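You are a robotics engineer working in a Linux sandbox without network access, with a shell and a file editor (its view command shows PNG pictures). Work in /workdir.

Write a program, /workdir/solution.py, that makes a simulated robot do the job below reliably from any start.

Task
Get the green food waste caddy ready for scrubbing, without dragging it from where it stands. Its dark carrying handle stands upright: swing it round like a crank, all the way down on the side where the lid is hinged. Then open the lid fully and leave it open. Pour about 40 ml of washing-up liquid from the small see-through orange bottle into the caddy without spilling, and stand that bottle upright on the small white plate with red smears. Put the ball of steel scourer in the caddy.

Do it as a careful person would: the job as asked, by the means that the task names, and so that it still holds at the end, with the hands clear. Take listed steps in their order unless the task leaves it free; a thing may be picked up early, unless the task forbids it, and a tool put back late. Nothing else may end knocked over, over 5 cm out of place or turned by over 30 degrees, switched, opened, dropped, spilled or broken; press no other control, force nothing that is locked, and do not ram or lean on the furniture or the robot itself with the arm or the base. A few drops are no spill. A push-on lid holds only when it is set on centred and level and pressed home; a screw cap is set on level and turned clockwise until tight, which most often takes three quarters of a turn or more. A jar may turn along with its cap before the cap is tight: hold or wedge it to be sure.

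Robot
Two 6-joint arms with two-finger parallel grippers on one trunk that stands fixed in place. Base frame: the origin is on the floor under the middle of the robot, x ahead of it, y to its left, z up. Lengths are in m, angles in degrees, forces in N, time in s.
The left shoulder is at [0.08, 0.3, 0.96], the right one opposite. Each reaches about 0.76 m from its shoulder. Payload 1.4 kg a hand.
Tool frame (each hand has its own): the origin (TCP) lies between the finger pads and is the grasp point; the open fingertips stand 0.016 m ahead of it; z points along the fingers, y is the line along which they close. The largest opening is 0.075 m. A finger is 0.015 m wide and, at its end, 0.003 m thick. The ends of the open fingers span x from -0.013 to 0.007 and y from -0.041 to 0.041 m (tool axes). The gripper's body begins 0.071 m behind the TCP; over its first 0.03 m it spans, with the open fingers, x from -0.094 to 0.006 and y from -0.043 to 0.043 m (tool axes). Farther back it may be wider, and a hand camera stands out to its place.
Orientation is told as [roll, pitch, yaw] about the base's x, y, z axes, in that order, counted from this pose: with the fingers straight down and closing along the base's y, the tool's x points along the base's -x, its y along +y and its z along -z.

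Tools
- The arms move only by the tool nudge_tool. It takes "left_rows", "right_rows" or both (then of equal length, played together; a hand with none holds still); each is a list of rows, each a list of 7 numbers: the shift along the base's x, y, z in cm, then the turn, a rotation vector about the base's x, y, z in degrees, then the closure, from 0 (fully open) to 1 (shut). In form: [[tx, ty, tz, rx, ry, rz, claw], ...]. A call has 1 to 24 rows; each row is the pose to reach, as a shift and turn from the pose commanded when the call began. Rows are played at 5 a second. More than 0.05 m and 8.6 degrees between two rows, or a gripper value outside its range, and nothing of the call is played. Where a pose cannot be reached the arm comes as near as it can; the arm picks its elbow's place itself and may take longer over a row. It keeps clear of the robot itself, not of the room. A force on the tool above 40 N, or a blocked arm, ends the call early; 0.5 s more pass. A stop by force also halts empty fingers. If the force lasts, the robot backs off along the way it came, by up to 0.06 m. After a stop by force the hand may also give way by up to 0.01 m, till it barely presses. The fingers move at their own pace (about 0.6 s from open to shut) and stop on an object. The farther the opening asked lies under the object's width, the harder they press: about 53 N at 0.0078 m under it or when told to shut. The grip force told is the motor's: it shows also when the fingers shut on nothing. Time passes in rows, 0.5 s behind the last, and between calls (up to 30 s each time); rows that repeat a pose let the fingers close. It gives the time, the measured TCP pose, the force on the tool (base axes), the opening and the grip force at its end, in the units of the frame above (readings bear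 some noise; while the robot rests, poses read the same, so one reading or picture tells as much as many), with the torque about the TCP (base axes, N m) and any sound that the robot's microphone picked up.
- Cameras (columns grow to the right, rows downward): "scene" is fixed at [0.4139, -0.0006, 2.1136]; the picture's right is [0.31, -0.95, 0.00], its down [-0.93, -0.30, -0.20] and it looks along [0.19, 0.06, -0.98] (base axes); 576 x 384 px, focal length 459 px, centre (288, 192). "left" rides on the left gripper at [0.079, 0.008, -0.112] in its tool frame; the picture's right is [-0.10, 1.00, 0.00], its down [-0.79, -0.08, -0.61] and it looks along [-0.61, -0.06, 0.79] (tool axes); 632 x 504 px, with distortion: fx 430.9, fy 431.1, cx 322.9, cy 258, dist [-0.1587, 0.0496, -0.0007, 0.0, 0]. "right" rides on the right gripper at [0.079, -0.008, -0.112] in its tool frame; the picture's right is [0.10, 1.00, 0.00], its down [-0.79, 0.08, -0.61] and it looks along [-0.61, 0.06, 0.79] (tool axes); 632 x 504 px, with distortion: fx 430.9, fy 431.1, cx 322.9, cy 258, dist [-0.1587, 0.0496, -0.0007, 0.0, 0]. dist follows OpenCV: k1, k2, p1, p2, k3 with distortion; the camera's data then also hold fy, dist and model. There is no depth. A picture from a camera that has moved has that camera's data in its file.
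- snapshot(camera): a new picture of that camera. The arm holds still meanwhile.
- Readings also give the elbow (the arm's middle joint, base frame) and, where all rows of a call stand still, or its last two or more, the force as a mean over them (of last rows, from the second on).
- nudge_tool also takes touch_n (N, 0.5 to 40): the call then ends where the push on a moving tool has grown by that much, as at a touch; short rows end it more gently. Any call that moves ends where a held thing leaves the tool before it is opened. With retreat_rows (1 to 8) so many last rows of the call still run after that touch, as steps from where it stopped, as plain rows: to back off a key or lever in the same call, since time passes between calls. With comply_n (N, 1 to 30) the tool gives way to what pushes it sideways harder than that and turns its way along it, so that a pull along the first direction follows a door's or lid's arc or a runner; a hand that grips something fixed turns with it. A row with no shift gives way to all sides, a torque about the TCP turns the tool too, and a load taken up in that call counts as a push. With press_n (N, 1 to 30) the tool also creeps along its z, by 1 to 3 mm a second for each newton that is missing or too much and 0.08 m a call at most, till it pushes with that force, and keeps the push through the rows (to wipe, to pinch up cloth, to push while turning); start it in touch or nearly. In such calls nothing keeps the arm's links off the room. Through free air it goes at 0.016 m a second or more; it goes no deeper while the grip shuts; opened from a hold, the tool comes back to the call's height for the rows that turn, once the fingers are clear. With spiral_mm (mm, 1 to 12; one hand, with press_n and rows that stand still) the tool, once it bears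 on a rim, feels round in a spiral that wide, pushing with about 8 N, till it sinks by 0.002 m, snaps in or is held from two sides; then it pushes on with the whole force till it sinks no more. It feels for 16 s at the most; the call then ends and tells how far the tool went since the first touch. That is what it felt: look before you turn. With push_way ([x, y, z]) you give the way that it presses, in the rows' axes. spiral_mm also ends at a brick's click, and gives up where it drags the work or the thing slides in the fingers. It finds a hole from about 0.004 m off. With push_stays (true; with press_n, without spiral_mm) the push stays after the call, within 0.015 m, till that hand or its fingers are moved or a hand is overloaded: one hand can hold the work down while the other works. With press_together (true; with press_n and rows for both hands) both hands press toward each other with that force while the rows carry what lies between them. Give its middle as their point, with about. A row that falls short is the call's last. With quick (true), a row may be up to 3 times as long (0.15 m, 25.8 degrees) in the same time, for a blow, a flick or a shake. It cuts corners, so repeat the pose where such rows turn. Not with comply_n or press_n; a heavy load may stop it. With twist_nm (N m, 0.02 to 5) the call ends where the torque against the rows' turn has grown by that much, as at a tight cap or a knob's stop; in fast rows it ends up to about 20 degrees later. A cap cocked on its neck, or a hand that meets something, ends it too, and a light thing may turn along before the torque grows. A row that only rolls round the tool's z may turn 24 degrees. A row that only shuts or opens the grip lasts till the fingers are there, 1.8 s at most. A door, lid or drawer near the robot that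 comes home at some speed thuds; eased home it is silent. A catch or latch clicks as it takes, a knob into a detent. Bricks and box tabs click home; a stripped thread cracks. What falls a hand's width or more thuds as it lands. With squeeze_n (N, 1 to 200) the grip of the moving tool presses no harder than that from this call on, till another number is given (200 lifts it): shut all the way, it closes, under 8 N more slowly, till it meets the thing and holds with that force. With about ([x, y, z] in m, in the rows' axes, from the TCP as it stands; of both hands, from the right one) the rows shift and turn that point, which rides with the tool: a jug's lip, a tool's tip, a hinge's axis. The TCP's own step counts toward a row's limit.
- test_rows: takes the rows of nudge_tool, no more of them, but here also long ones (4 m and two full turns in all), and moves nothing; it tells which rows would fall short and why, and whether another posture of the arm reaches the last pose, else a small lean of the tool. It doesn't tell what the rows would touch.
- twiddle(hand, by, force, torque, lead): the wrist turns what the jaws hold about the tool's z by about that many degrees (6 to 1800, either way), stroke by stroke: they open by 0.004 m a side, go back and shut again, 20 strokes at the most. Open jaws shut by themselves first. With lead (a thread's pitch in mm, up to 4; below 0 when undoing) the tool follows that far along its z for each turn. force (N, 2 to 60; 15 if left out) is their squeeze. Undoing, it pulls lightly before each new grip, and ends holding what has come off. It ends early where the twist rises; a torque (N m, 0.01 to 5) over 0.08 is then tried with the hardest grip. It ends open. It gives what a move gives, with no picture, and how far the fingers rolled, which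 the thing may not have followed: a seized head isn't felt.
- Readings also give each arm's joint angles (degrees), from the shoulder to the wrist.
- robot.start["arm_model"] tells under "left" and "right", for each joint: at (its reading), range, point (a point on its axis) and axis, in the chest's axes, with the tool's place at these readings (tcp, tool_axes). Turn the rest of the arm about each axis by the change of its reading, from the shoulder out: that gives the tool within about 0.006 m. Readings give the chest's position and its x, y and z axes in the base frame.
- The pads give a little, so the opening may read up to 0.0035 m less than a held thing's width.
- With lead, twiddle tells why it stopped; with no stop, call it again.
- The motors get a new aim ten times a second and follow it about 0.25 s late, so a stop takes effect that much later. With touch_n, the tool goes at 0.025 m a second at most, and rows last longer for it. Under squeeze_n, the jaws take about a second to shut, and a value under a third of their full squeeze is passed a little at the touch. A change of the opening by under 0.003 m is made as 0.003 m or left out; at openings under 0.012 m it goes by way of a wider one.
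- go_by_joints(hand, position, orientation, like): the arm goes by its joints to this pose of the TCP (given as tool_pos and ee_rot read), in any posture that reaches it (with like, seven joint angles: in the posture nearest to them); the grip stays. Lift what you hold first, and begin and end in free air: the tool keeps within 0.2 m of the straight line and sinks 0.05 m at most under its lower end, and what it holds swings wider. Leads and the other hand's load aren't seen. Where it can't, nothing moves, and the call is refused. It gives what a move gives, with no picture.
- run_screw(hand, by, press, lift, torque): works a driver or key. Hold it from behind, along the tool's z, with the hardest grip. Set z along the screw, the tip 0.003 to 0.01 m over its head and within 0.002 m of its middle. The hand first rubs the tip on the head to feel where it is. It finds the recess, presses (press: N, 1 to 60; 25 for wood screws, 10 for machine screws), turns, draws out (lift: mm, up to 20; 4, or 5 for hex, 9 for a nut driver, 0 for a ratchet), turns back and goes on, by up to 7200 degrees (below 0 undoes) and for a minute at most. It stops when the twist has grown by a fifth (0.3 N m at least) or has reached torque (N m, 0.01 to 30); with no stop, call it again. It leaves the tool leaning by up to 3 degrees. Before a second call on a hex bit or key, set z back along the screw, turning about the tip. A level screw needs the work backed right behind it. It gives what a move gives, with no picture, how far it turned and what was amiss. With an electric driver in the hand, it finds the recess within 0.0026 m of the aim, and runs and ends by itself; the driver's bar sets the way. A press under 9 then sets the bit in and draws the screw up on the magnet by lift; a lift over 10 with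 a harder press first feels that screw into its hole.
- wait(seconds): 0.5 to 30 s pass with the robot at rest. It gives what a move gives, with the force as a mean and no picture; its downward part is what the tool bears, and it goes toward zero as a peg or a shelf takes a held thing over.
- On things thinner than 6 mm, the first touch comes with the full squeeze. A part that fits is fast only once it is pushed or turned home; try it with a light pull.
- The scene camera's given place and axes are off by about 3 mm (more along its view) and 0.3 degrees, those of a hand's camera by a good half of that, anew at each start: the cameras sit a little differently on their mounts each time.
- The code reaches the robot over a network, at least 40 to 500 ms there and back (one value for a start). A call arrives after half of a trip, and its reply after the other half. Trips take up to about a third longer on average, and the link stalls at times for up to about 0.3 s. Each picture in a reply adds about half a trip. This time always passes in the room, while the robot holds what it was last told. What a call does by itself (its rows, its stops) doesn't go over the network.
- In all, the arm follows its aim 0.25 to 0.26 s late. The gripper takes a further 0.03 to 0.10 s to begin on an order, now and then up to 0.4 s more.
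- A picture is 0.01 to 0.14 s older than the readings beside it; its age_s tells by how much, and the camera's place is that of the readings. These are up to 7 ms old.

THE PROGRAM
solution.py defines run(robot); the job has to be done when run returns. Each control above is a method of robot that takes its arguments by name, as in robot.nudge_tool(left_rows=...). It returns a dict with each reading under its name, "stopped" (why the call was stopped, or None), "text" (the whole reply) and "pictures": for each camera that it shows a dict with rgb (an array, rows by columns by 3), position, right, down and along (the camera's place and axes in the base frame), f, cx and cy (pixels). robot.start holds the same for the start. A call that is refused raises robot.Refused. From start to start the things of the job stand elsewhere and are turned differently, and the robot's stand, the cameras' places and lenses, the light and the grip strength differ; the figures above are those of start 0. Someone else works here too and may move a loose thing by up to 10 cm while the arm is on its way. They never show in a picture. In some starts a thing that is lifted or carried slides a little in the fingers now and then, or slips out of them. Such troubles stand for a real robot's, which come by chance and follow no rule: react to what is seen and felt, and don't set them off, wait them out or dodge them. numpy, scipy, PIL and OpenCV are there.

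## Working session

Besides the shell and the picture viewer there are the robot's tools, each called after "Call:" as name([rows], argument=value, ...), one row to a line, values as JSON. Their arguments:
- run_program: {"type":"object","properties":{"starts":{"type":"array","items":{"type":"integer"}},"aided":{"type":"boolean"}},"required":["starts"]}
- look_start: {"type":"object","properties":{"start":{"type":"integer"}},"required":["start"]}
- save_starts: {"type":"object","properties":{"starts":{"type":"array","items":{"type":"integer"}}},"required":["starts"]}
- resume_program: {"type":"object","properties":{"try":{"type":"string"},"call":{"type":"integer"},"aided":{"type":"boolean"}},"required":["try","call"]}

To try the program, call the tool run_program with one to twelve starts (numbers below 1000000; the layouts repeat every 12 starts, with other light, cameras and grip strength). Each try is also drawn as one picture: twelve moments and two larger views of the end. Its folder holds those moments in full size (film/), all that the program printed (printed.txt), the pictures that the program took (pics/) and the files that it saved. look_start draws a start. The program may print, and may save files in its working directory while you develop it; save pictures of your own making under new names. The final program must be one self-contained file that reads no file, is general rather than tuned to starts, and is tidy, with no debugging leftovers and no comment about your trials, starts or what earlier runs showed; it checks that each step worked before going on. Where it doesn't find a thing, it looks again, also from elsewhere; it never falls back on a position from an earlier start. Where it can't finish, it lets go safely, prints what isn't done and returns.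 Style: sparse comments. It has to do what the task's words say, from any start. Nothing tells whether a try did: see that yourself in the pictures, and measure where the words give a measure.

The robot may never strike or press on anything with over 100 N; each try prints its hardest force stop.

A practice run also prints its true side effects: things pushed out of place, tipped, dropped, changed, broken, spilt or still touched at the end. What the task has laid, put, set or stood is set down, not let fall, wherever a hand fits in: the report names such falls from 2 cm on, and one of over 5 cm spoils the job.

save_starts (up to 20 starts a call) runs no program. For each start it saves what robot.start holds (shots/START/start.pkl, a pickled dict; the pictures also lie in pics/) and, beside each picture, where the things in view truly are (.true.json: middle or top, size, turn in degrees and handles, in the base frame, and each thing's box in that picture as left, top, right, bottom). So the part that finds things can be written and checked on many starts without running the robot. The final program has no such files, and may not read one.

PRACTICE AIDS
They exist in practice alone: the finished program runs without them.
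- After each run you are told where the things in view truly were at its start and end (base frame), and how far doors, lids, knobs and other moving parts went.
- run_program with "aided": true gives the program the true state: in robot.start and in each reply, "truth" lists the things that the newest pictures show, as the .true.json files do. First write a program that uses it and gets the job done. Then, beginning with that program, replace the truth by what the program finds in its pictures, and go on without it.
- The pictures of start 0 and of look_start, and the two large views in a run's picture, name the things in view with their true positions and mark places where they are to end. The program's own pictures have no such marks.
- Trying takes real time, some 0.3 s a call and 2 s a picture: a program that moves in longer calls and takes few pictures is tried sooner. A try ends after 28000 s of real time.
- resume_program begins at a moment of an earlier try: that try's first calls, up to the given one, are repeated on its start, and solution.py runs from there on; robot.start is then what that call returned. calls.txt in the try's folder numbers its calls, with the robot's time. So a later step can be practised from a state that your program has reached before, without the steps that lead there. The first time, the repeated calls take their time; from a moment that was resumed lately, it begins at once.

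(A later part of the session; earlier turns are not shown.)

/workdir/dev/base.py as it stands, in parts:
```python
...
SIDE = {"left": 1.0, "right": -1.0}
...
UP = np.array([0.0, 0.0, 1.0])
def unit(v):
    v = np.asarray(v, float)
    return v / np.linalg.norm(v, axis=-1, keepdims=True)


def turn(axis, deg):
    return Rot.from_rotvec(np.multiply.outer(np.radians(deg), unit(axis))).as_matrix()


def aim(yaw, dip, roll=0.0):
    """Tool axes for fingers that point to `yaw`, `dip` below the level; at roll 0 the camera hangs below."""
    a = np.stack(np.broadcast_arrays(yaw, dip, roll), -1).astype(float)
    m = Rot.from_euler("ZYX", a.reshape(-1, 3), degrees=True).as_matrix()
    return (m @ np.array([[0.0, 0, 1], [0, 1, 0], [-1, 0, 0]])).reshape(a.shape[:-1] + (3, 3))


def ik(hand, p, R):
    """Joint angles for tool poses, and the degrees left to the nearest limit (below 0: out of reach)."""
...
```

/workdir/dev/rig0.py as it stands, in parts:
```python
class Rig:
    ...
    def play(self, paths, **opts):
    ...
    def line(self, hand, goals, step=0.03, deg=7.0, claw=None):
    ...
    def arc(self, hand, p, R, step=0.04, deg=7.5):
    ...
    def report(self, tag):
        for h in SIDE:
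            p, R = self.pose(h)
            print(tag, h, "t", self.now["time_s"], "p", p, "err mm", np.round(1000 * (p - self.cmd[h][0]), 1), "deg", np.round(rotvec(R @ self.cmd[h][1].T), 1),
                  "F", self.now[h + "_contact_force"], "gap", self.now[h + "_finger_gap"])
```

View /workdir/m.png

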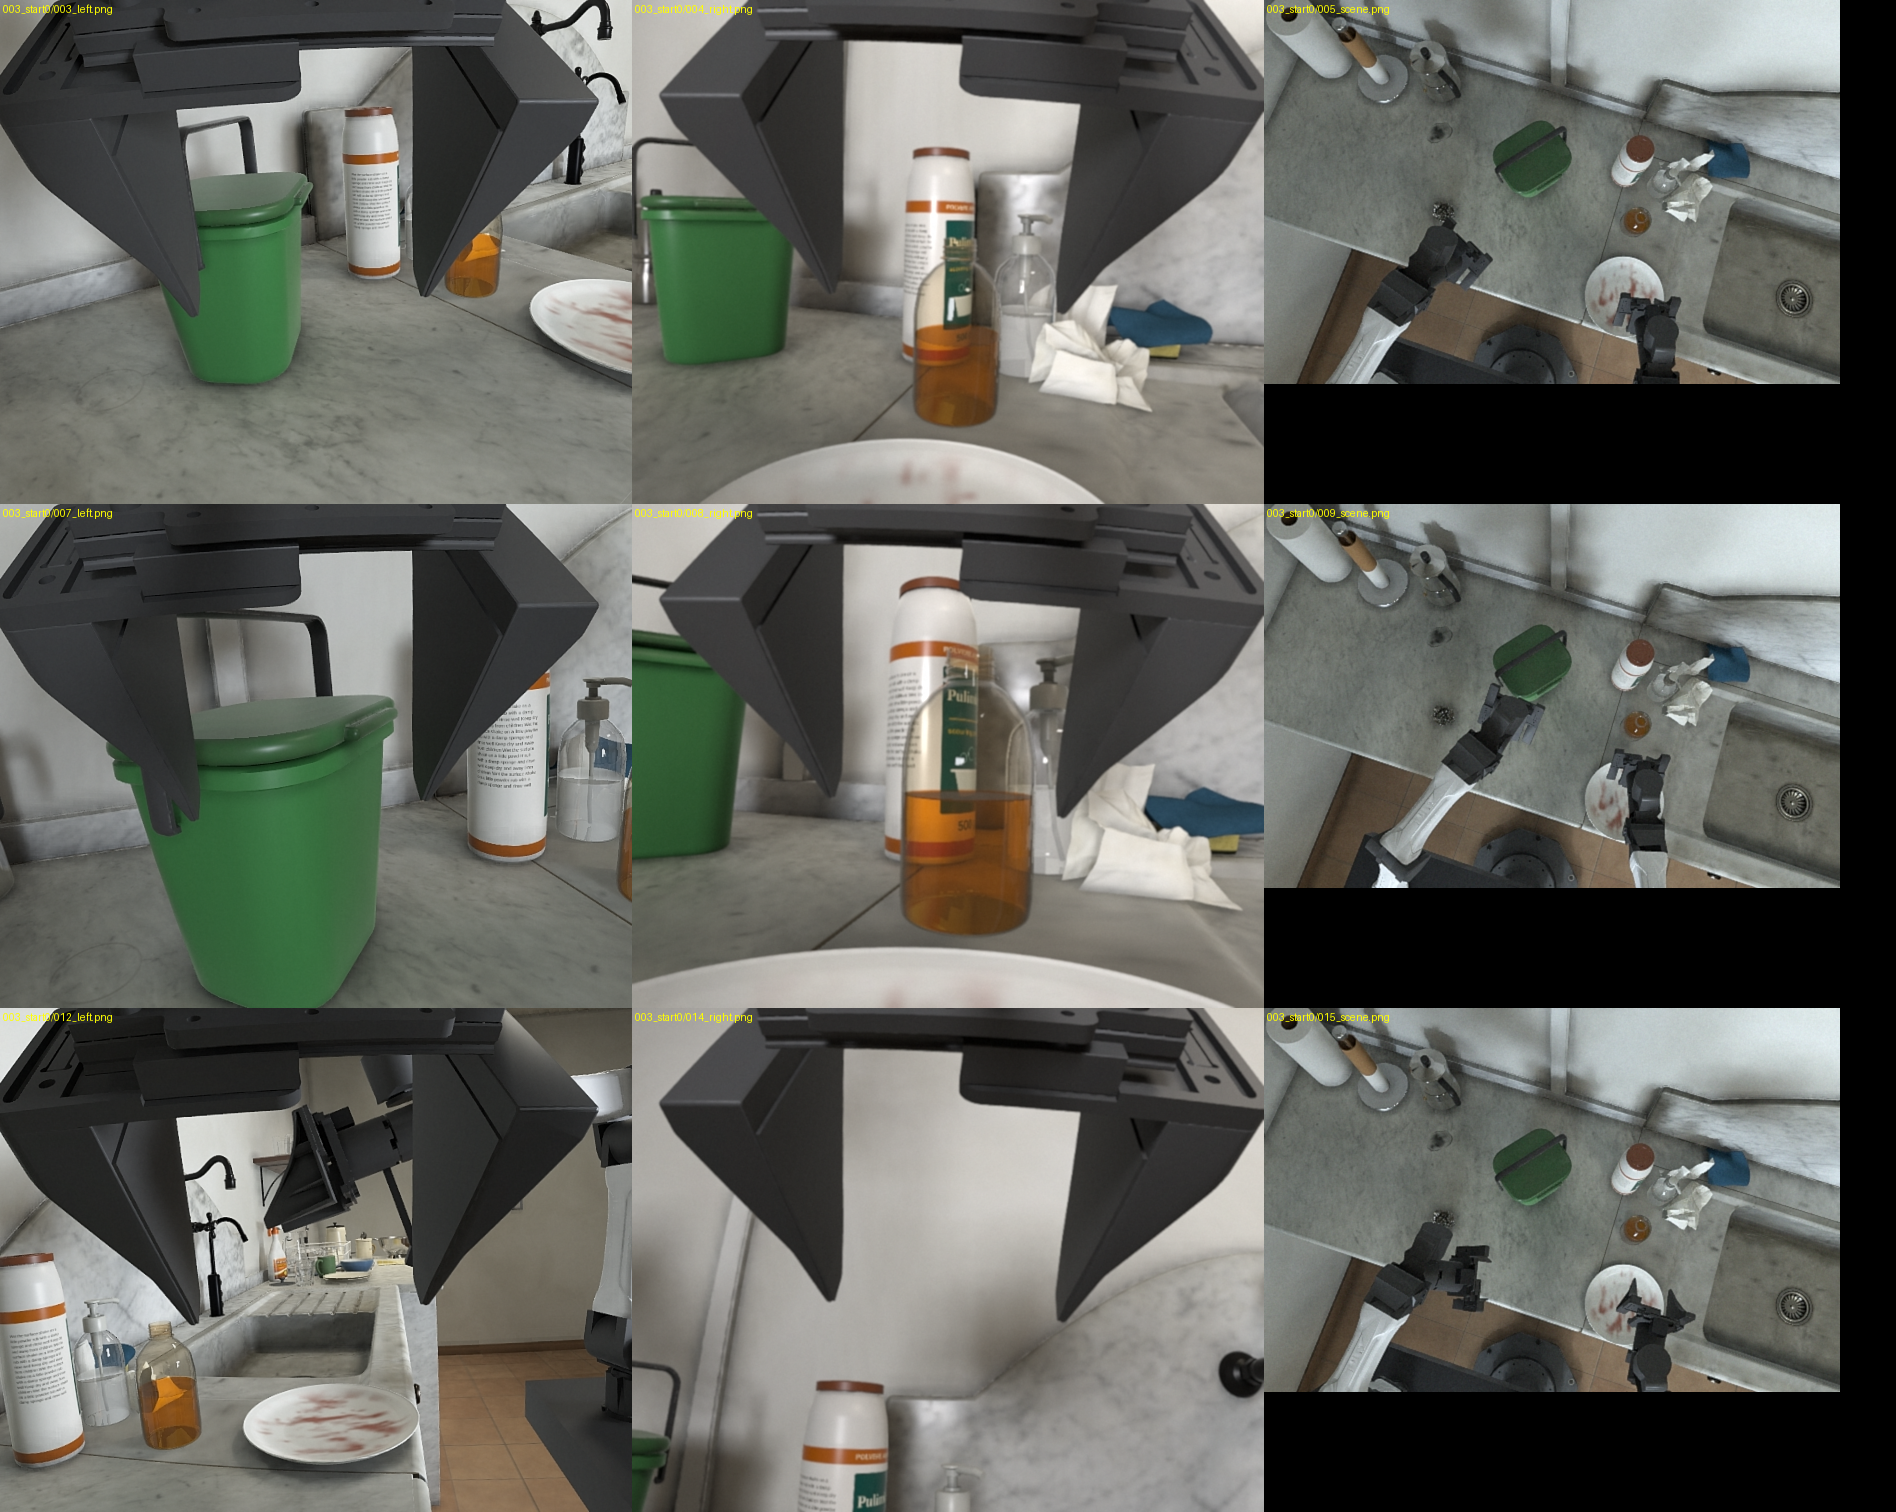

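```bash
cd /workdir; python3 -c "
from PIL import Image
W=Image.new('RGB',(1800,1200))
for k,n in enumerate(['012','017','023']):
    im=Image.open(f'runs/003_start0/pics/{n}_left.png').rotate(180).crop((170,20,470,320)).resize((600,600),Image.BICUBIC).point(lambda v:255*(v/255)**0.6)
    W.paste(im,(600*k,0))
for k,n in enumerate(['015','019','025']):
    im=Image.open(f'runs/003_start0/pics/{n}_scene.png').crop((310,244,450,384)).resize((600,600),Image.BICUBIC).point(lambda v:255*(v/255)**0.6)
    W.paste(im,(600*k,600))
W.save('m.png')"
```

```text
(no output)
```

View /workdir/m.png

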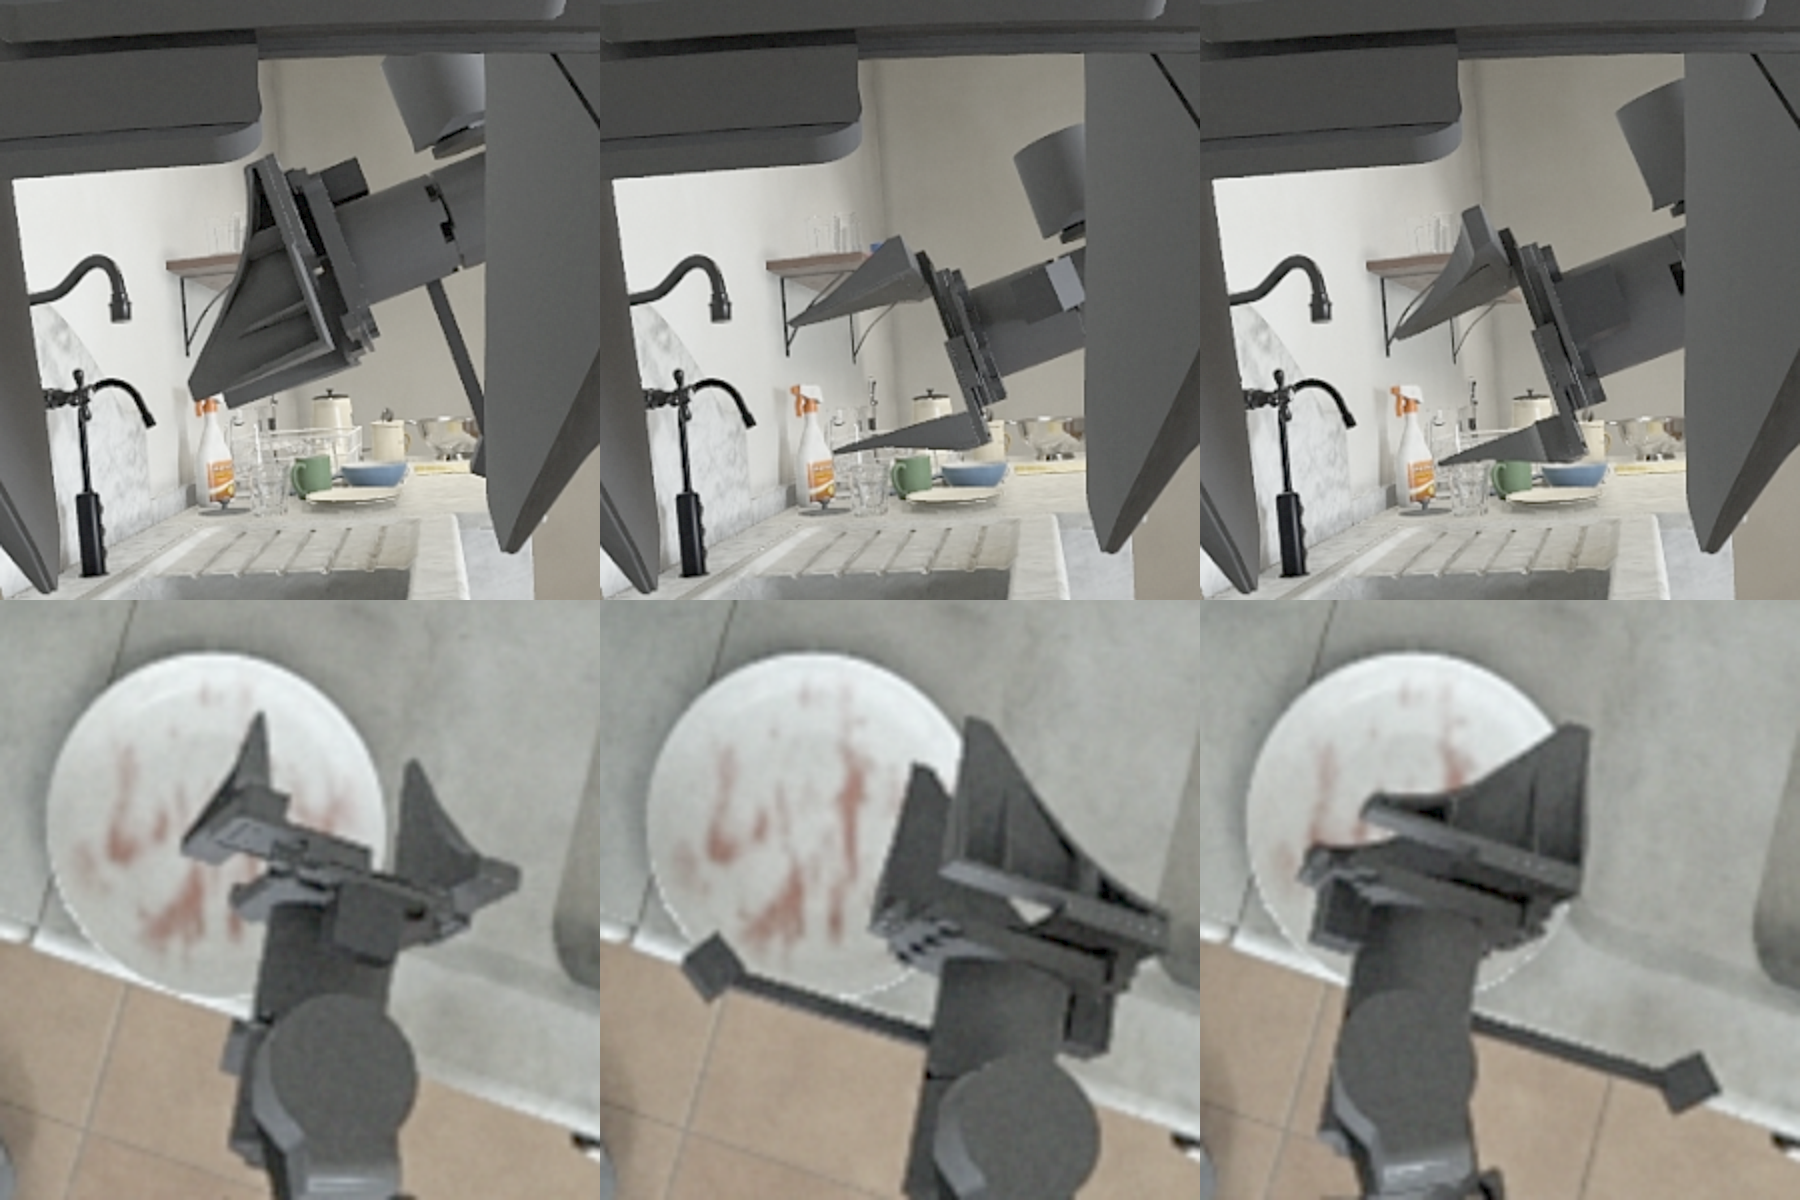

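```bash
cd /workdir && cat >> dev/rig0.py <<'E'

    def go(self, hand, p, R, n=2):
        self.play({hand: self.arc(hand, p, R)})

    def snap(self, *cams):
        out = []
        for c in cams:
            r = self.robot.snapshot(camera=c)
            out.append(r["pictures"][c])
            self.truth = {t["name"]: t for t in r.get("truth", [])}
        return out

    def rise(self):
        self.play({h: self.line(h, [(np.array([0.29, self.cmd[h][0][1], 1.0]), aim(0, 88)), (np.array([0.33, self.cmd[h][0][1], 1.14]), aim(0, 55))]) if self.cmd[h][0][2] < 1 and self.cmd[h][0][0] < 0.35 else
                   self.line(h, [(np.array([0.33, self.cmd[h][0][1], 1.14]), aim(0, 55))]) for h in SIDE})


def at_cam(hand, c, R):
    return np.asarray(c) - R @ np.array([0.079, 0.008 * SIDE[hand], -0.112]), R
E
cat > dev/e2.py <<'E'


def run(robot):
    g = Rig(robot)
    g.rise()
    g.report("up")
    for (cl, yl, dl, rl), (cr, yr, dr, rr) in [
        (([0.44, 0.27, 1.065], -72, 38, 0), ([0.42, -0.23, 1.065], 68, 38, 0)),
        (([0.30, 0.17, 1.065], -40, 38, 0), ([0.28, -0.12, 1.065], 20, 38, 0)),
        (([0.30, 0.26, 1.065], -20, 38, 0), ([0.25, -0.04, 1.06], 0, 38, 0)),
        (([0.25, 0.06, 1.06], 0, 38, 0), ([0.30, -0.26, 1.065], 20, 38, 0)),
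        ]:
        g.play({"left": g.arc("left", *at_cam("left", cl, aim(yl, dl, rl))), "right": g.arc("right", *at_cam("right", cr, aim(yr, dr, rr)))})
        g.report("look")
        g.snap("left", "right", "scene")
E
cat dev/base.py dev/rig0.py dev/e2.py > solution.py; python3 - <<'E'
exec(open('/workdir/solution.py').read())
for (cl, yl, dl, rl), (cr, yr, dr, rr) in [
        (([0.44, 0.27, 1.065], -72, 38, 0), ([0.42, -0.23, 1.065], 68, 38, 0)),
        (([0.30, 0.17, 1.065], -40, 38, 0), ([0.28, -0.12, 1.065], 20, 38, 0)),
        (([0.30, 0.26, 1.065], -20, 38, 0), ([0.25, -0.04, 1.06], 0, 38, 0)),
        (([0.25, 0.06, 1.06], 0, 38, 0), ([0.30, -0.26, 1.065], 20, 38, 0)),
        ]:
    a=at_cam("left", cl, aim(yl, dl, rl));b=at_cam("right", cr, aim(yr, dr, rr))
    print(a[0].round(3),ik('left',*a)[1].round(),b[0].round(3),ik('right',*b)[1].round())
E
```

```text
[0.475 0.137 1.058] 31.0 [ 0.464 -0.1    1.058] 41.0
[0.4   0.076 1.058] 59.0 [ 0.406 -0.066  1.058] 58.0
[0.426 0.206 1.058] 58.0 [ 0.387 -0.032  1.053] 45.0
[0.387 0.052 1.053] 47.0 [ 0.426 -0.206  1.058] 58.0
```

Call:
run_program(starts=[11], aided=true)

```text
start 11: the program ran to its end; ended at 11 s after 17 calls; force stops 0; side effects: none; picture: runs/004_start11/film.png
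truly, at the start (base frame, m): food waste caddy handle middle [0.513, 0.016, 1.105], turned to 0.0 degrees (shut -94.0, open 94.0); food waste caddy lid middle [0.512, 0.015, 1.065], turned to -0.0 degrees (shut 0.0, open 108.0); washing-up liquid bottle middle [0.587, -0.231, 0.969], turned -161.0 degrees; food waste caddy middle [0.512, 0.016, 0.979], turned -6.0 degrees; side plate middle [0.419, -0.277, 0.91], turned 176.0 degrees; steel scourer middle [0.492, 0.201, 0.912], turned 137.0 degrees
truly, at the end (base frame, m): food waste caddy handle middle [0.513, 0.016, 1.105], turned to 0.0 degrees (shut -94.0, open 94.0); food waste caddy lid middle [0.512, 0.015, 1.065], turned to -0.0 degrees (shut 0.0, open 108.0); washing-up liquid bottle middle [0.587, -0.231, 0.969], turned -161.0 degrees; food waste caddy middle [0.512, 0.016, 0.979], turned -6.0 degrees; side plate middle [0.419, -0.277, 0.91], turned 176.0 degrees; steel scourer middle [0.492, 0.201, 0.912], turned 137.0 degrees; soap pump middle [0.703, -0.296, 1.056], slid to -0.0 (shut 0.0, open 0.009); scouring powder canister middle [0.717, -0.195, 1.013], turned -18.0 degrees; powder lid middle [0.717, -0.195, 1.124], turned -18.0 degrees; clear soap dispenser middle [0.708, -0.291, 0.972], turned -70.0 degrees; crumpled paper towel middle [0.701, -0.367, 0.918], its own corners [[0.655, -0.313, 0.9], [0.757, -0.404, 0.892], [0.775, -0.369, 0.9], [0.665, -0.304, 0.902]], 55% lying open; creased paper towel middle [0.779, -0.337, 0.932], its own corners [[0.775, -0.275, 0.9], [0.812, -0.366, 0.9], [0.831, -0.389, 0.961], [0.761, -0.297, 0.973]], 29% lying open
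truly, parts that move: food waste caddy handle turns from -94 (shut) to 94 (open) degrees: 0 at the start, 0 to 0 on the way, 0 at the end; food waste caddy lid turns from 0 (shut) to 108 (open) degrees: -0 at the start, -0 to -0 on the way, -0 at the end; soap pump slides from 0 (shut) to 9 (open) mm: -0 at the start, -0 to -0 on the way, -0 at the end
up left t 1.8 p [0.3294 0.3001 1.1361] err mm [-0.6 -0.2 -3.9] deg [ 0.   1.  -0.1] F [-0.5, -1.6, -3.0] gap 0.0751
up right t 1.8 p [ 0.3306 -0.4617  1.1358] err mm [ 0.6  1.  -4.2] deg [0.2 1.  0.1] F [-1.2, 3.3, -5.9] gap 0.0751
look left t 4.5 p [0.4731 0.1393 1.0589] err mm [-1.6  2.   0.6] deg [0.5 0.2 0.6] F [-1.9, 1.0, -0.5] gap 0.0751
look right t 4.5 p [ 0.4621 -0.1012  1.0632] err mm [-1.8 -1.1  4.9] deg [-0.1 -0.5 -0.5] F [-3.4, -0.2, -1.7] gap 0.0751
look left t 6.8 p [0.4007 0.076  1.0569] err mm [ 1.   0.1 -1.4] deg [ 0.1  0.5 -0.4] F [3.5, -1.2, 2.1] gap 0.0751
look right t 6.8 p [ 0.4073 -0.0662  1.0562] err mm [ 1.4 -0.5 -2.1] deg [-0.6  0.6  0.2] F [3.2, 2.7, 2.0] gap 0.0751
look left t 8.5 p [0.4282 0.2049 1.0584] err mm [ 2.3 -0.8  0.1] deg [-0.  -0.1 -0.2] F [0.5, -1.4, -2.1] gap 0.0751
look right t 8.5 p [ 0.3863 -0.0333  1.0536] err mm [-0.6 -1.3  0.3] deg [0.3 0.2 0.3] F [-1.9, -3.0, -1.5] gap 0.0751
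look left t 10.6 p [0.3863 0.0511 1.0517] err mm [-0.6 -0.9 -1.6] deg [-0.3 -0.1 -0.3] F [-1.9, 4.5, -4.0] gap 0.0751
look right t 10.6 p [ 0.4264 -0.2053  1.0564] err mm [ 0.5  0.4 -1.9] deg [-0.2  0.4  0. ] F [-0.8, 0.4, -0.8] gap 0.0751
```

```bash
cd /workdir; ls runs/004_start11/pics/*.png | tr '\n' ' '; python3 - <<'E'
from PIL import Image
import glob
L=sorted(glob.glob('runs/004_start11/pics/*left.png'));R=sorted(glob.glob('runs/004_start11/pics/*right.png'))
W=Image.new('RGB',(1800,1400))
for k,f in enumerate([L[1],R[1],L[4],R[3]]):
    im=Image.open(f).rotate(180).crop((100,60,550,410)).resize((900,700),Image.BICUBIC).point(lambda v:255*(v/255)**0.7)
    W.paste(im,(900*(k%2),700*(k//2)))
W.save('m.png')
E
```

```text
runs/004_start11/pics/000_left.png runs/004_start11/pics/000_right.png runs/004_start11/pics/000_scene.png runs/004_start11/pics/003_left.png runs/004_start11/pics/004_right.png runs/004_start11/pics/005_scene.png runs/004_start11/pics/007_left.png runs/004_start11/pics/008_right.png runs/004_start11/pics/009_scene.png runs/004_start11/pics/011_left.png runs/004_start11/pics/012_right.png runs/004_start11/pics/013_scene.png runs/004_start11/pics/015_left.png runs/004_start11/pics/016_right.png runs/004_start11/pics/017_scene.png 
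```

View /workdir/m.png

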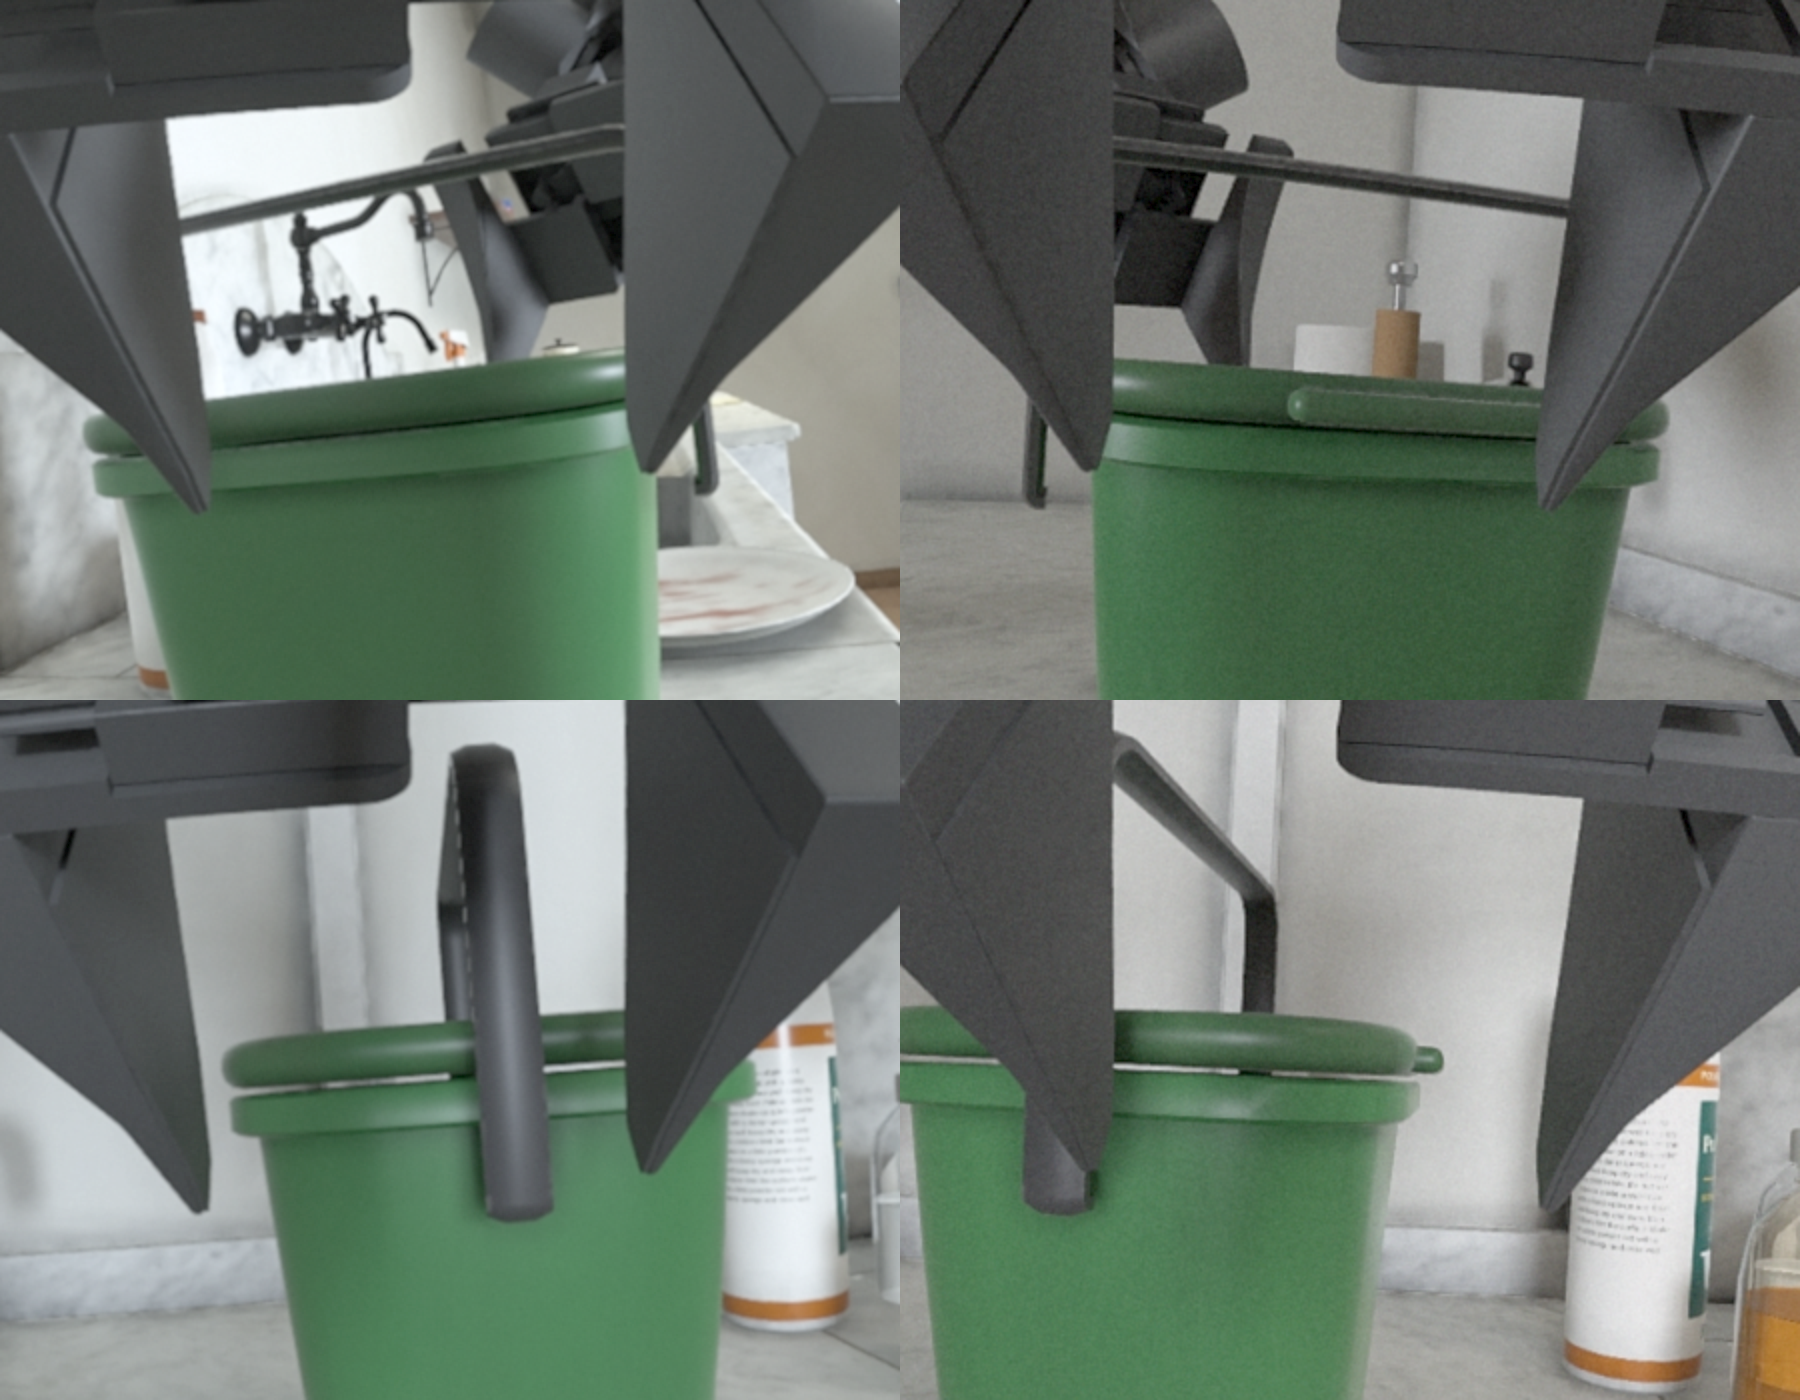

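```bash
cd /workdir && cat > dev/vis0.py <<'E'
from scipy.optimize import least_squares
from scipy.ndimage import map_coordinates

TOP = 0.9


class View:
    """A picture with its camera; `flat` coordinates are pixels with the lens distortion taken out."""

    def __init__(self, pic):
        self.rgb = np.asarray(pic["rgb"], np.float32)
        self.at = np.array(pic["position"], float)
        u, _, v = np.linalg.svd(np.array([pic["right"], pic["down"], pic["along"]], float).T)
        self.R = u @ v
        self.f = float(pic["f"])
        self.K = np.array([[self.f, 0, pic["cx"] - 0.5], [0, pic.get("fy", self.f), pic["cy"] - 0.5], [0, 0, 1.0]])
        self.dist = np.array(pic.get("dist", np.zeros(5)), float)

    def flat(self, px):
        crit = (cv2.TERM_CRITERIA_COUNT, 15, 0)
        return self.f * cv2.undistortPointsIter(np.asarray(px, float).reshape(-1, 1, 2), self.K, self.dist, None, None, crit)[:, 0]

    def project_flat(self, P):
        c = (P - self.at) @ self.R
        return self.f * c[..., :2] / np.maximum(c[..., 2:], 0.01)

    def pixels(self, P):
        n = self.project_flat(np.asarray(P, float)) / self.f
        r2 = np.minimum((n * n).sum(-1, keepdims=True), 1.5)
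        k1, k2, p1, p2, k3 = self.dist
        m = n * (1 + r2 * (k1 + r2 * (k2 + r2 * k3))) + 2 * n * (n @ [p2, p1])[..., None] + r2 * [p2, p1]
        return m * self.K[[0, 1], [0, 1]] + self.K[:2, 2]

    def rays(self, px):
        n = self.flat(px) / self.f
        return np.c_[n, np.ones(len(n))] @ self.R.T

    def on_level(self, px, z):
        d = self.rays(px)
        return self.at + d * ((z - self.at[2]) / d[:, 2])[:, None]

    def sample(self, px, img=None):
        img = self.rgb if img is None else img
        m = np.asarray(px, np.float32).reshape(-1, px.shape[-2], 2)
        return cv2.remap(img, m, None, cv2.INTER_LINEAR, borderMode=cv2.BORDER_REPLICATE).reshape(px.shape[:-1] + img.shape[2:])

    def balanced(self):
        img = cv2.GaussianBlur(self.rgb, (0, 0), 0.8)
        px = img[::4, ::4].reshape(-1, 3)
        grey = px[(np.ptp(px, axis=1) < 0.25 * px.max(1)) & (px.max(1) > 40) & (px.max(1) < 245)]
        if len(grey) > 200:
            img = img / np.median(grey / grey.mean(1, keepdims=True), axis=0)
        return img.astype(np.float32)


def green_mask(view):
    r, g, b = np.moveaxis(view.balanced(), 2, 0)
    m = (g - np.maximum(r, b) > 0.13 * g + 2) & (b - r < 0.3 * g)
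    return cv2.morphologyEx(m.astype(np.uint8), cv2.MORPH_OPEN, np.ones((3, 3), np.uint8))


def outline(view, mask, every=1, reach=3.0):
    """Sub-pixel points on the mask's border, with the colour just outside of each."""
    pts, normals = [np.zeros((0, 2))], [np.zeros((0, 2))]
    for c in cv2.findContours(mask, cv2.RETR_EXTERNAL, cv2.CHAIN_APPROX_NONE)[0]:
        c = c[:, 0].astype(float)
        if len(c) > 30:
            t = np.roll(c, -2, 0) - np.roll(c, 2, 0) + 1e-6
            pts.append(c[::every])
            normals.append(unit(t[:, ::-1] * [-1, 1])[::every])
    p, n = np.vstack(pts), np.vstack(normals)
    keep = (p > 4).all(1) & (p < np.array(mask.shape[::-1]) - 5).all(1)
    p, n = p[keep], n[keep]
    if not len(p):
        return p, np.zeros((0, 3))
    s = np.linspace(-reach, reach, 13)
    col = view.sample(p[:, None] + s[:, None] * n[:, None])
    inner, outer = col[:, :2].mean(1), col[:, -2:].mean(1)
    d = outer - inner
    w = np.clip(((col - inner[:, None]) * d[:, None]).sum(-1) / ((d * d).sum(-1, keepdims=True) + 1), 0, 1)
    return p + n * ((0.5 - w.mean(1)) * 13 / 12 * 2 * reach)[:, None], outer


def hull_distance(pts, shape):
    """Signed distance of 2D points from the convex hull of `shape`."""
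    h = shape[cv2.convexHull(shape.astype(np.float32), returnPoints=False)[:, 0]]
    e = np.roll(h, -1, 0) - h
    n = unit(e[:, ::-1] * [1, -1] + 1e-12)
    return (pts @ n.T - (h * n).sum(1)).max(1)


def ring(a, b, r, z, n=9):
    t = np.radians(np.linspace(0, 90, n))
    q = np.c_[a - r + r * np.cos(t), b - r + r * np.sin(t)]
    xy = np.vstack([q, q[::-1] * [-1, 1], -q, q[::-1] * [1, -1]])
    return np.c_[xy, np.full(len(xy), z)]


def box(lo, hi):
    return np.stack(np.meshgrid(*zip(lo, hi)), -1).reshape(-1, 3)
E
cat > dev/io.py <<'E'
import json,glob,pickle
from PIL import Image
def load(f):
    d=json.load(open(f[:-4]+'.json')); d['rgb']=np.array(Image.open(f).convert('RGB')); return d
def truth(s):
    return {t['name']:t for t in json.load(open(f'/workdir/shots/{s}/pics/000_scene.true.json'))['things']}
def cad_truth(s):
    t=truth(s%12); l=t['food waste caddy lid'];h=t['food waste caddy handle']
    v=np.array(l['pivot'][:2])-l['handles'][0][:2]
    return np.array(h['pivot'][:2]), (np.degrees(np.arctan2(v[1],v[0]))-90+t['food waste caddy']['yaw'])/2 if abs(np.degrees(np.arctan2(v[1],v[0]))-90-t['food waste caddy']['yaw'])<5 else (np.degrees(np.arctan2(v[1],v[0]))+270+t['food waste caddy']['yaw'])/2
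np.set_printoptions(precision=4,suppress=True,linewidth=170)
E
cat > t.py <<'E'
for f in ('base','vis0','io'): exec(open(f'dev/{f}.py').read())
names='a0 b0 r0 a1 b1 r1 rf zf al bl rl zl e ta tb'.split()
x0=np.array([.066,.053,.03,.078,.065,.035,.04,.149,.085,.072,.04,.171,.004,.03,.079])
def parts(x):
    a0,b0,r0,a1,b1,r1,rf,zf,al,bl,rl,zl,e,ta,tb=x
    body=np.vstack([ring(a0-.003,b0-.003,r0-.003,0),ring(a0,b0,r0,0.004),ring(a1,b1,r1,zf)])
    fl=np.vstack([ring(.083,.07,rf,zf),ring(.083,.07,rf,.158)])
    lid=np.vstack([ring(al-e*k,bl-e*k,rl-e*k,z) for k,z in((.5,.1595),(0,.162),(0,zl-.005),(.35,zl-.0015),(1,zl))])
    tab=box([-ta,-tb,.161],[ta,-.06,.166])
    return body,fl,lid,tab
data=[]
for f,s in [(f,11) for f in sorted(glob.glob('runs/004_start11/pics/*t.png'))[2:]]+[(f'runs/003_start0/pics/{n}.png',0) for n in('003_left','007_left','004_right')]+[(f'shots/{s}/pics/000_scene.png',s) for s in range(12)]:
    v=View(load(f)); c,yaw=cad_truth(s)
    p,o=outline(v,green_mask(v),2 if 'scene' not in f else 1,3 if 'scene' not in f else 2.5)
    k=o.mean(1)>75
    data.append((f,v,c,yaw,v.flat(p[k]),p[k]))
def res(d,e,P):
    f,v,c,yaw,pts,_=d
    T=turn(UP,yaw); E=Rot.from_rotvec(e[:3]).as_matrix()
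    return np.min([hull_distance(pts,v.project_flat((p@T.T+[*c,TOP]-v.at)@E.T+v.at+e[3:])) for p in P],0)
E=[np.zeros(6) for d in data]
def prior(d,e): return e/(np.array([.005]*3+[.003]*3) if 'scene' in d[0] else np.array([.05]*3+[.015]*3))
x=x0
for i,d in enumerate(data):
    for sc in (10,3,1):
        E[i]=least_squares(lambda e:np.r_[res(d,e,parts(x)),prior(d,e)*sc*.5],E[i],loss='cauchy',f_scale=sc,x_scale=[.03]*3+[.01]*3).x
from scipy.sparse import lil_matrix
def allres(z):
    P=parts(z[:15]); return np.concatenate([np.r_[res(d,z[15+6*i:21+6*i],P),prior(d,z[15+6*i:21+6*i])*.5] for i,d in enumerate(data)])
z=np.r_[x,np.ravel(E)]; S=lil_matrix((len(allres(z)),len(z)));S[:,:15]=1;r=0
for i,d in enumerate(data): n=len(d[4])+6; S[r:r+n,15+6*i:21+6*i]=1; r+=n
o=least_squares(allres,z,jac_sparsity=S,loss='cauchy',f_scale=0.6,x_scale='jac',max_nfev=60);z=o.x
print(dict(zip(names,z[:15].round(4).tolist())))
for i,d in enumerate(data):
    e=z[15+6*i:21+6*i]; r=res(d,e,parts(z[:15])); v=d[1]
    tcp=v.at+v.R@[0,0,.137]; Em=Rot.from_rotvec(e[:3]).as_matrix()
    print(d[0][-22:],len(r),'inl %.2f med %.2f'%(np.mean(abs(r)<1),np.median(abs(r))),'rot',-np.degrees(e[:3]).round(1),'cam',-(e[3:]*1000).round(1),'tcp',((Em.T@(tcp-v.at-e[3:])+v.at-tcp)*1000).round(1))
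E
time python3 t.py
```

```text
{'a0': 0.0658, 'b0': 0.0531, 'r0': 0.0309, 'a1': 0.0778, 'b1': 0.065, 'r1': 0.035, 'rf': 0.0364, 'zf': 0.1475, 'al': 0.0854, 'bl': 0.0717, 'rl': 0.0409, 'zl': 0.1712, 'e': 0.0041, 'ta': 0.0348, 'tb': 0.0785}
rt11/pics/003_left.png 332 inl 0.67 med 0.46 rot [-0.8 -3.  -6. ] cam [ 21.9  14.7 -12. ] tcp [ 9.9  9.  -7.5]
t11/pics/004_right.png 298 inl 0.82 med 0.29 rot [ 1.3 -0.  17.1] cam [ 58.3 -52.1  -0.2] tcp [ 30.9 -25.2   1.8]
rt11/pics/007_left.png 374 inl 0.53 med 0.79 rot [ 0.6 -1.1 13. ] cam [-36.9 -57.6  -7.6] tcp [ -4.  -39.5  -7.4]
t11/pics/008_right.png 344 inl 0.74 med 0.43 rot [ 1.7 -0.  -1.6] cam [-12.6   1.6  -0.3] tcp [-11.   -1.5   1.4]
rt11/pics/011_left.png 268 inl 0.84 med 0.30 rot [ 0.6 -3.1  7.7] cam [-52.2 -26.2   1.6] tcp [-42.2 -15.7   5. ]
t11/pics/012_right.png 529 inl 0.73 med 0.34 rot [ 1.9 -0.8 -4.8] cam [-14.9  19.1  -2.5] tcp [-12.9   8.8   0.1]
rt11/pics/015_left.png 512 inl 0.76 med 0.40 rot [-0.  -0.9 -3.4] cam [-15.7   9.8  -0.6] tcp [-15.8   2.7   1.2]
t11/pics/016_right.png 181 inl 0.71 med 0.19 rot [ 0.8 -0.1  1.5] cam [16.7 -2.4 -7.3] tcp [15.3  1.6 -6.4]
art0/pics/003_left.png 192 inl 0.53 med 0.93 rot [ -3.2 -11.2   1.2] cam [-78.6  11.9 -62.9] tcp [-58.3   7.5 -50.9]
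art0/pics/007_left.png 366 inl 0.35 med 2.05 rot [  3.9  -8.6 -19.6] cam [-14.5  88.2 -39. ] tcp [  9.6  46.4 -15.9]
rt0/pics/004_right.png 239 inl 0.65 med 0.40 rot [ 4.9 -4.6 -2.7] cam [-26.2   2.2  -9.6] tcp [-22.4  -1.    2.5]
s/0/pics/000_scene.png 168 inl 0.87 med 0.17 rot [-0.1 -0.1 -0.3] cam [-4.   0.3 20.7] tcp [-3.9  0.1 20.7]
s/1/pics/000_scene.png 238 inl 0.89 med 0.21 rot [ 0.2  0.  -0. ] cam [-7.9 -5.8 21.3] tcp [-7.9 -5.4 21.4]
s/2/pics/000_scene.png 255 inl 0.77 med 0.24 rot [ 0.4 -0.1  0. ] cam [-8.3  1.5 25.8] tcp [-8.   2.2 25.7]
s/3/pics/000_scene.png 261 inl 0.78 med 0.36 rot [-0.3 -2.3 -0.1] cam [-40.5   0.5  28.9] tcp [-36.1  -0.1  27.4]
s/4/pics/000_scene.png 216 inl 0.96 med 0.20 rot [-0.3  0.  -0.1] cam [-7.1 -1.8 17.7] tcp [-7.2 -2.5 17.8]
s/5/pics/000_scene.png 186 inl 0.93 med 0.25 rot [-3.7  0.  -0.4] cam [-0.3 52.5 49.8] tcp [ 0.2 46.9 45.2]
s/6/pics/000_scene.png 203 inl 0.91 med 0.18 rot [-0.4  0.3 -0.3] cam [-4.1  0.5 23.8] tcp [-4.7 -0.5 23.7]
s/7/pics/000_scene.png 244 inl 0.91 med 0.20 rot [-0.2  0.1 -0. ] cam [ 0.9  0.8 23.9] tcp [ 0.8  0.5 23.9]
s/8/pics/000_scene.png 149 inl 0.78 med 0.26 rot [-5.6 -0.4  0.3] cam [-4.3 80.5 67.8] tcp [-4.4 74.  56.8]
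s/9/pics/000_scene.png 203 inl 0.88 med 0.20 rot [-0.4 -2.7 -0.5] cam [-52.   -0.3  33.4] tcp [-47.1  -0.5  30.4]
/10/pics/000_scene.png 183 inl 0.97 med 0.15 rot [-0.5  0.2  0.1] cam [-1.6  5.1 38.1] tcp [-1.9  4.2 38. ]
/11/pics/000_scene.png 182 inl 0.86 med 0.18 rot [-0.1 -0.3 -0.4] cam [-18.1  -8.3  27. ] tcp [-17.4  -8.2  26.9]
real	0m19.505s
user	0m18.865s
sys	0m0.355s
```

```bash
cd /workdir && cat > t2.py <<'E'
for f in ('base','vis0','io'): exec(open(f'dev/{f}.py').read())
W=[]
for f,sc,o in (('runs/004_start11/pics/012_right.png',2,(100,20)),('runs/003_start0/pics/007_left.png',2,(150,0)),('shots/3/pics/000_scene.png',8,(255,75))):
    v=View(load(f)); m=green_mask(v); p,oc=outline(v,m,2)
    im=cv2.resize(v.rgb,None,fx=sc,fy=sc,interpolation=cv2.INTER_CUBIC).clip(0,255).astype(np.uint8)
    for a,c in zip(p,oc): cv2.circle(im,tuple(np.round((a+.5)*sc-.5).astype(int)),1,(255,0,0) if c.mean()>75 else (0,0,255),-1)
    W.append(im[o[1]*sc:o[1]*sc+800,o[0]*sc:o[0]*sc+800][:, :800])
Image.fromarray(np.hstack(W)).resize((1800,600)).save('m.png')
E
python3 t2.py
```

```text
(no output)
```

View /workdir/m.png

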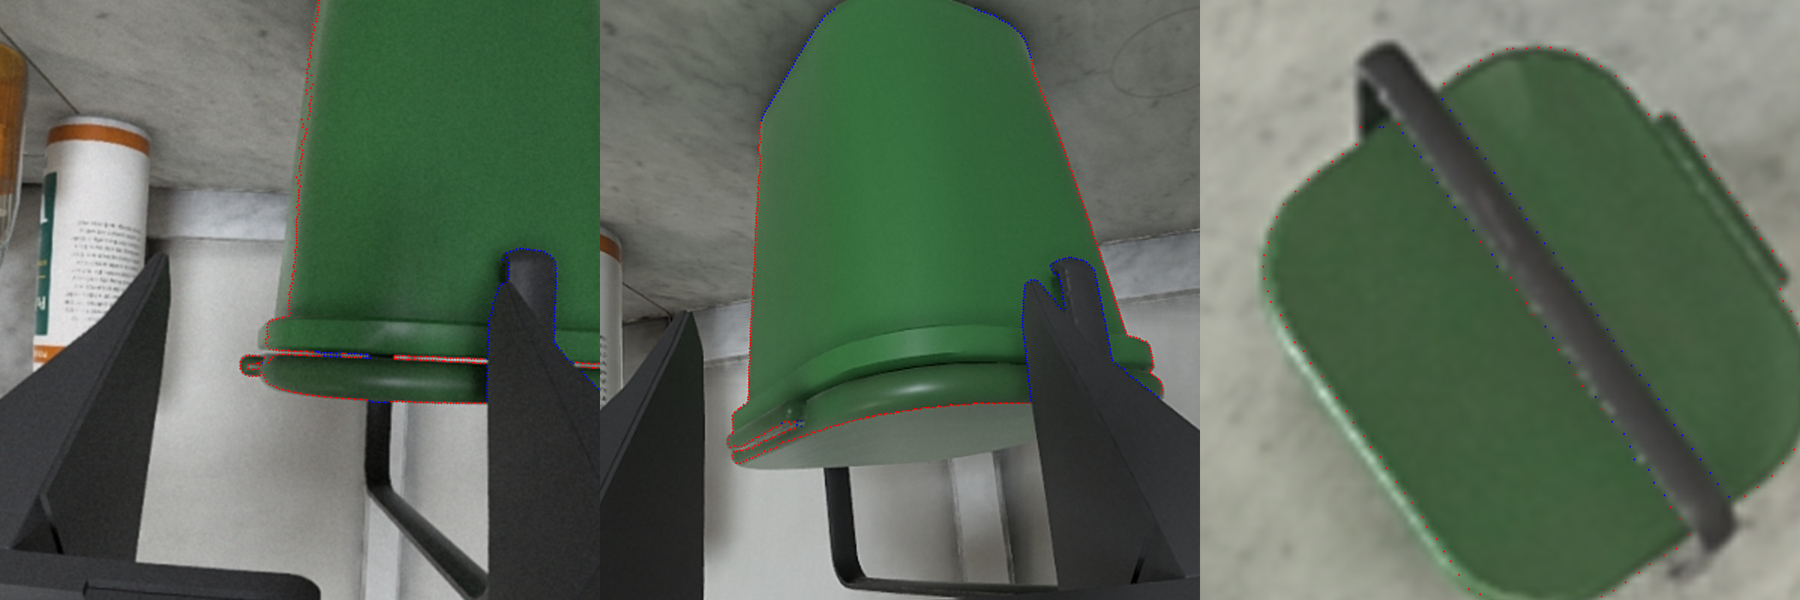

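```bash
cd /workdir && cat >> dev/rig0.py <<'E'


def tr(g):
    T = {t["name"]: t for t in g.now.get("truth", [])}
    c = T.get("food waste caddy", {})
    return "handle %s lid %s caddy %s %s tilt %s %s" % (T.get("food waste caddy handle", {}).get("now"), T.get("food waste caddy lid", {}).get("now"), c.get("centre"), c.get("yaw"), c.get("tilt"), [k + ":" + str(v) for k, v in g.now.items() if "sound" in k or "heard" in k])


def cad_frame(robot):
    T = {t["name"]: t for t in robot.start["truth"]}
    l, h = T["food waste caddy lid"], T["food waste caddy handle"]
    v = unit(np.array(l["pivot"][:2]) - l["handles"][0][:2])
    return np.array([*h["pivot"][:2], 0.9]), np.array([[v[1], v[0], 0], [-v[0], v[1], 0], [0, 0, 1]])
E
cat > dev/e3.py <<'E'


def run(robot):
    g = Rig(robot)
    o, C = cad_frame(robot)
    W = lambda *p: o + C @ np.array(p)
    g.rise()
    g.claw["left"] = 1.0
    R = aim(-20, 25, 0)
    def P(a, x=-0.085, r=0.085, back=0.008):
        a = np.radians(a)
        return W(x, r * np.sin(a) - back * np.cos(a), 0.13 + r * np.cos(a) + back * np.sin(a))
    g.go("left", P(-20, -0.13), R)
    g.play({"left": g.line("left", [(P(-20), R)])})
    g.snap("scene")
    for a in range(0, 111, 10):
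        g.play({"left": g.line("left", [(P(a), R)], step=0.008)})
        print(a, tr(g), g.now["left_contact_force"])
    g.snap("scene", "left")
    g.play({"left": g.line("left", [(P(80), R), (P(80, -0.14), R)])})
    g.go("left", [0.35, 0.3, 1.14], aim(0, 50))
    print(tr(g))
    # lid: lower finger as a spatula
    R = aim(65, 0, -90)
    tip = np.array([0.0, 0.0375 if (R @ [0, 1, 0])[2] < 0 else -0.0375, 0.016])
    g.go("right", W(0, -0.12, 0.15) - R @ tip, R)
    g.snap("right", "scene")
    for y in (-0.09, -0.08, -0.075, -0.072, -0.069):
        g.play({"right": g.line("right", [(W(0, y, 0.15) - R @ tip, R)], step=0.008)})
        print(y, tr(g), g.now["right_contact_force"])
        if y == -0.075:
            g.snap("right")
    g.snap("right")
    for a in list(range(0, 20, 3)) + list(range(20, 121, 10)):
        r = 0.141 if a < 15 else 0.13
        g.play({"right": g.line("right", [(W(0, 0.071 - r * np.cos(np.radians(a)), 0.155 + r * np.sin(np.radians(a))) - R @ tip, R)], step=0.008)})
        print(a, tr(g), g.now["right_contact_force"], ik("right", *g.cmd["right"])[1].round())
    g.snap("right", "scene")
E
cat dev/base.py dev/rig0.py dev/e3.py > solution.py; python3 - <<'E'
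exec(open('/workdir/solution.py').read())
print(aim(65,0,-90).round(2), ik('right',np.array([0.5,-0.08,1.09]),aim(65,0,-90)))
E
```

```text
[[ 0.91 -0.    0.42]
 [-0.42  0.    0.91]
 [-0.   -1.    0.  ]] (array([ 14.91821659,   7.05050568, 128.26589528, -45.31640096,
        39.91821659, -90.        ]), array(28.))
```

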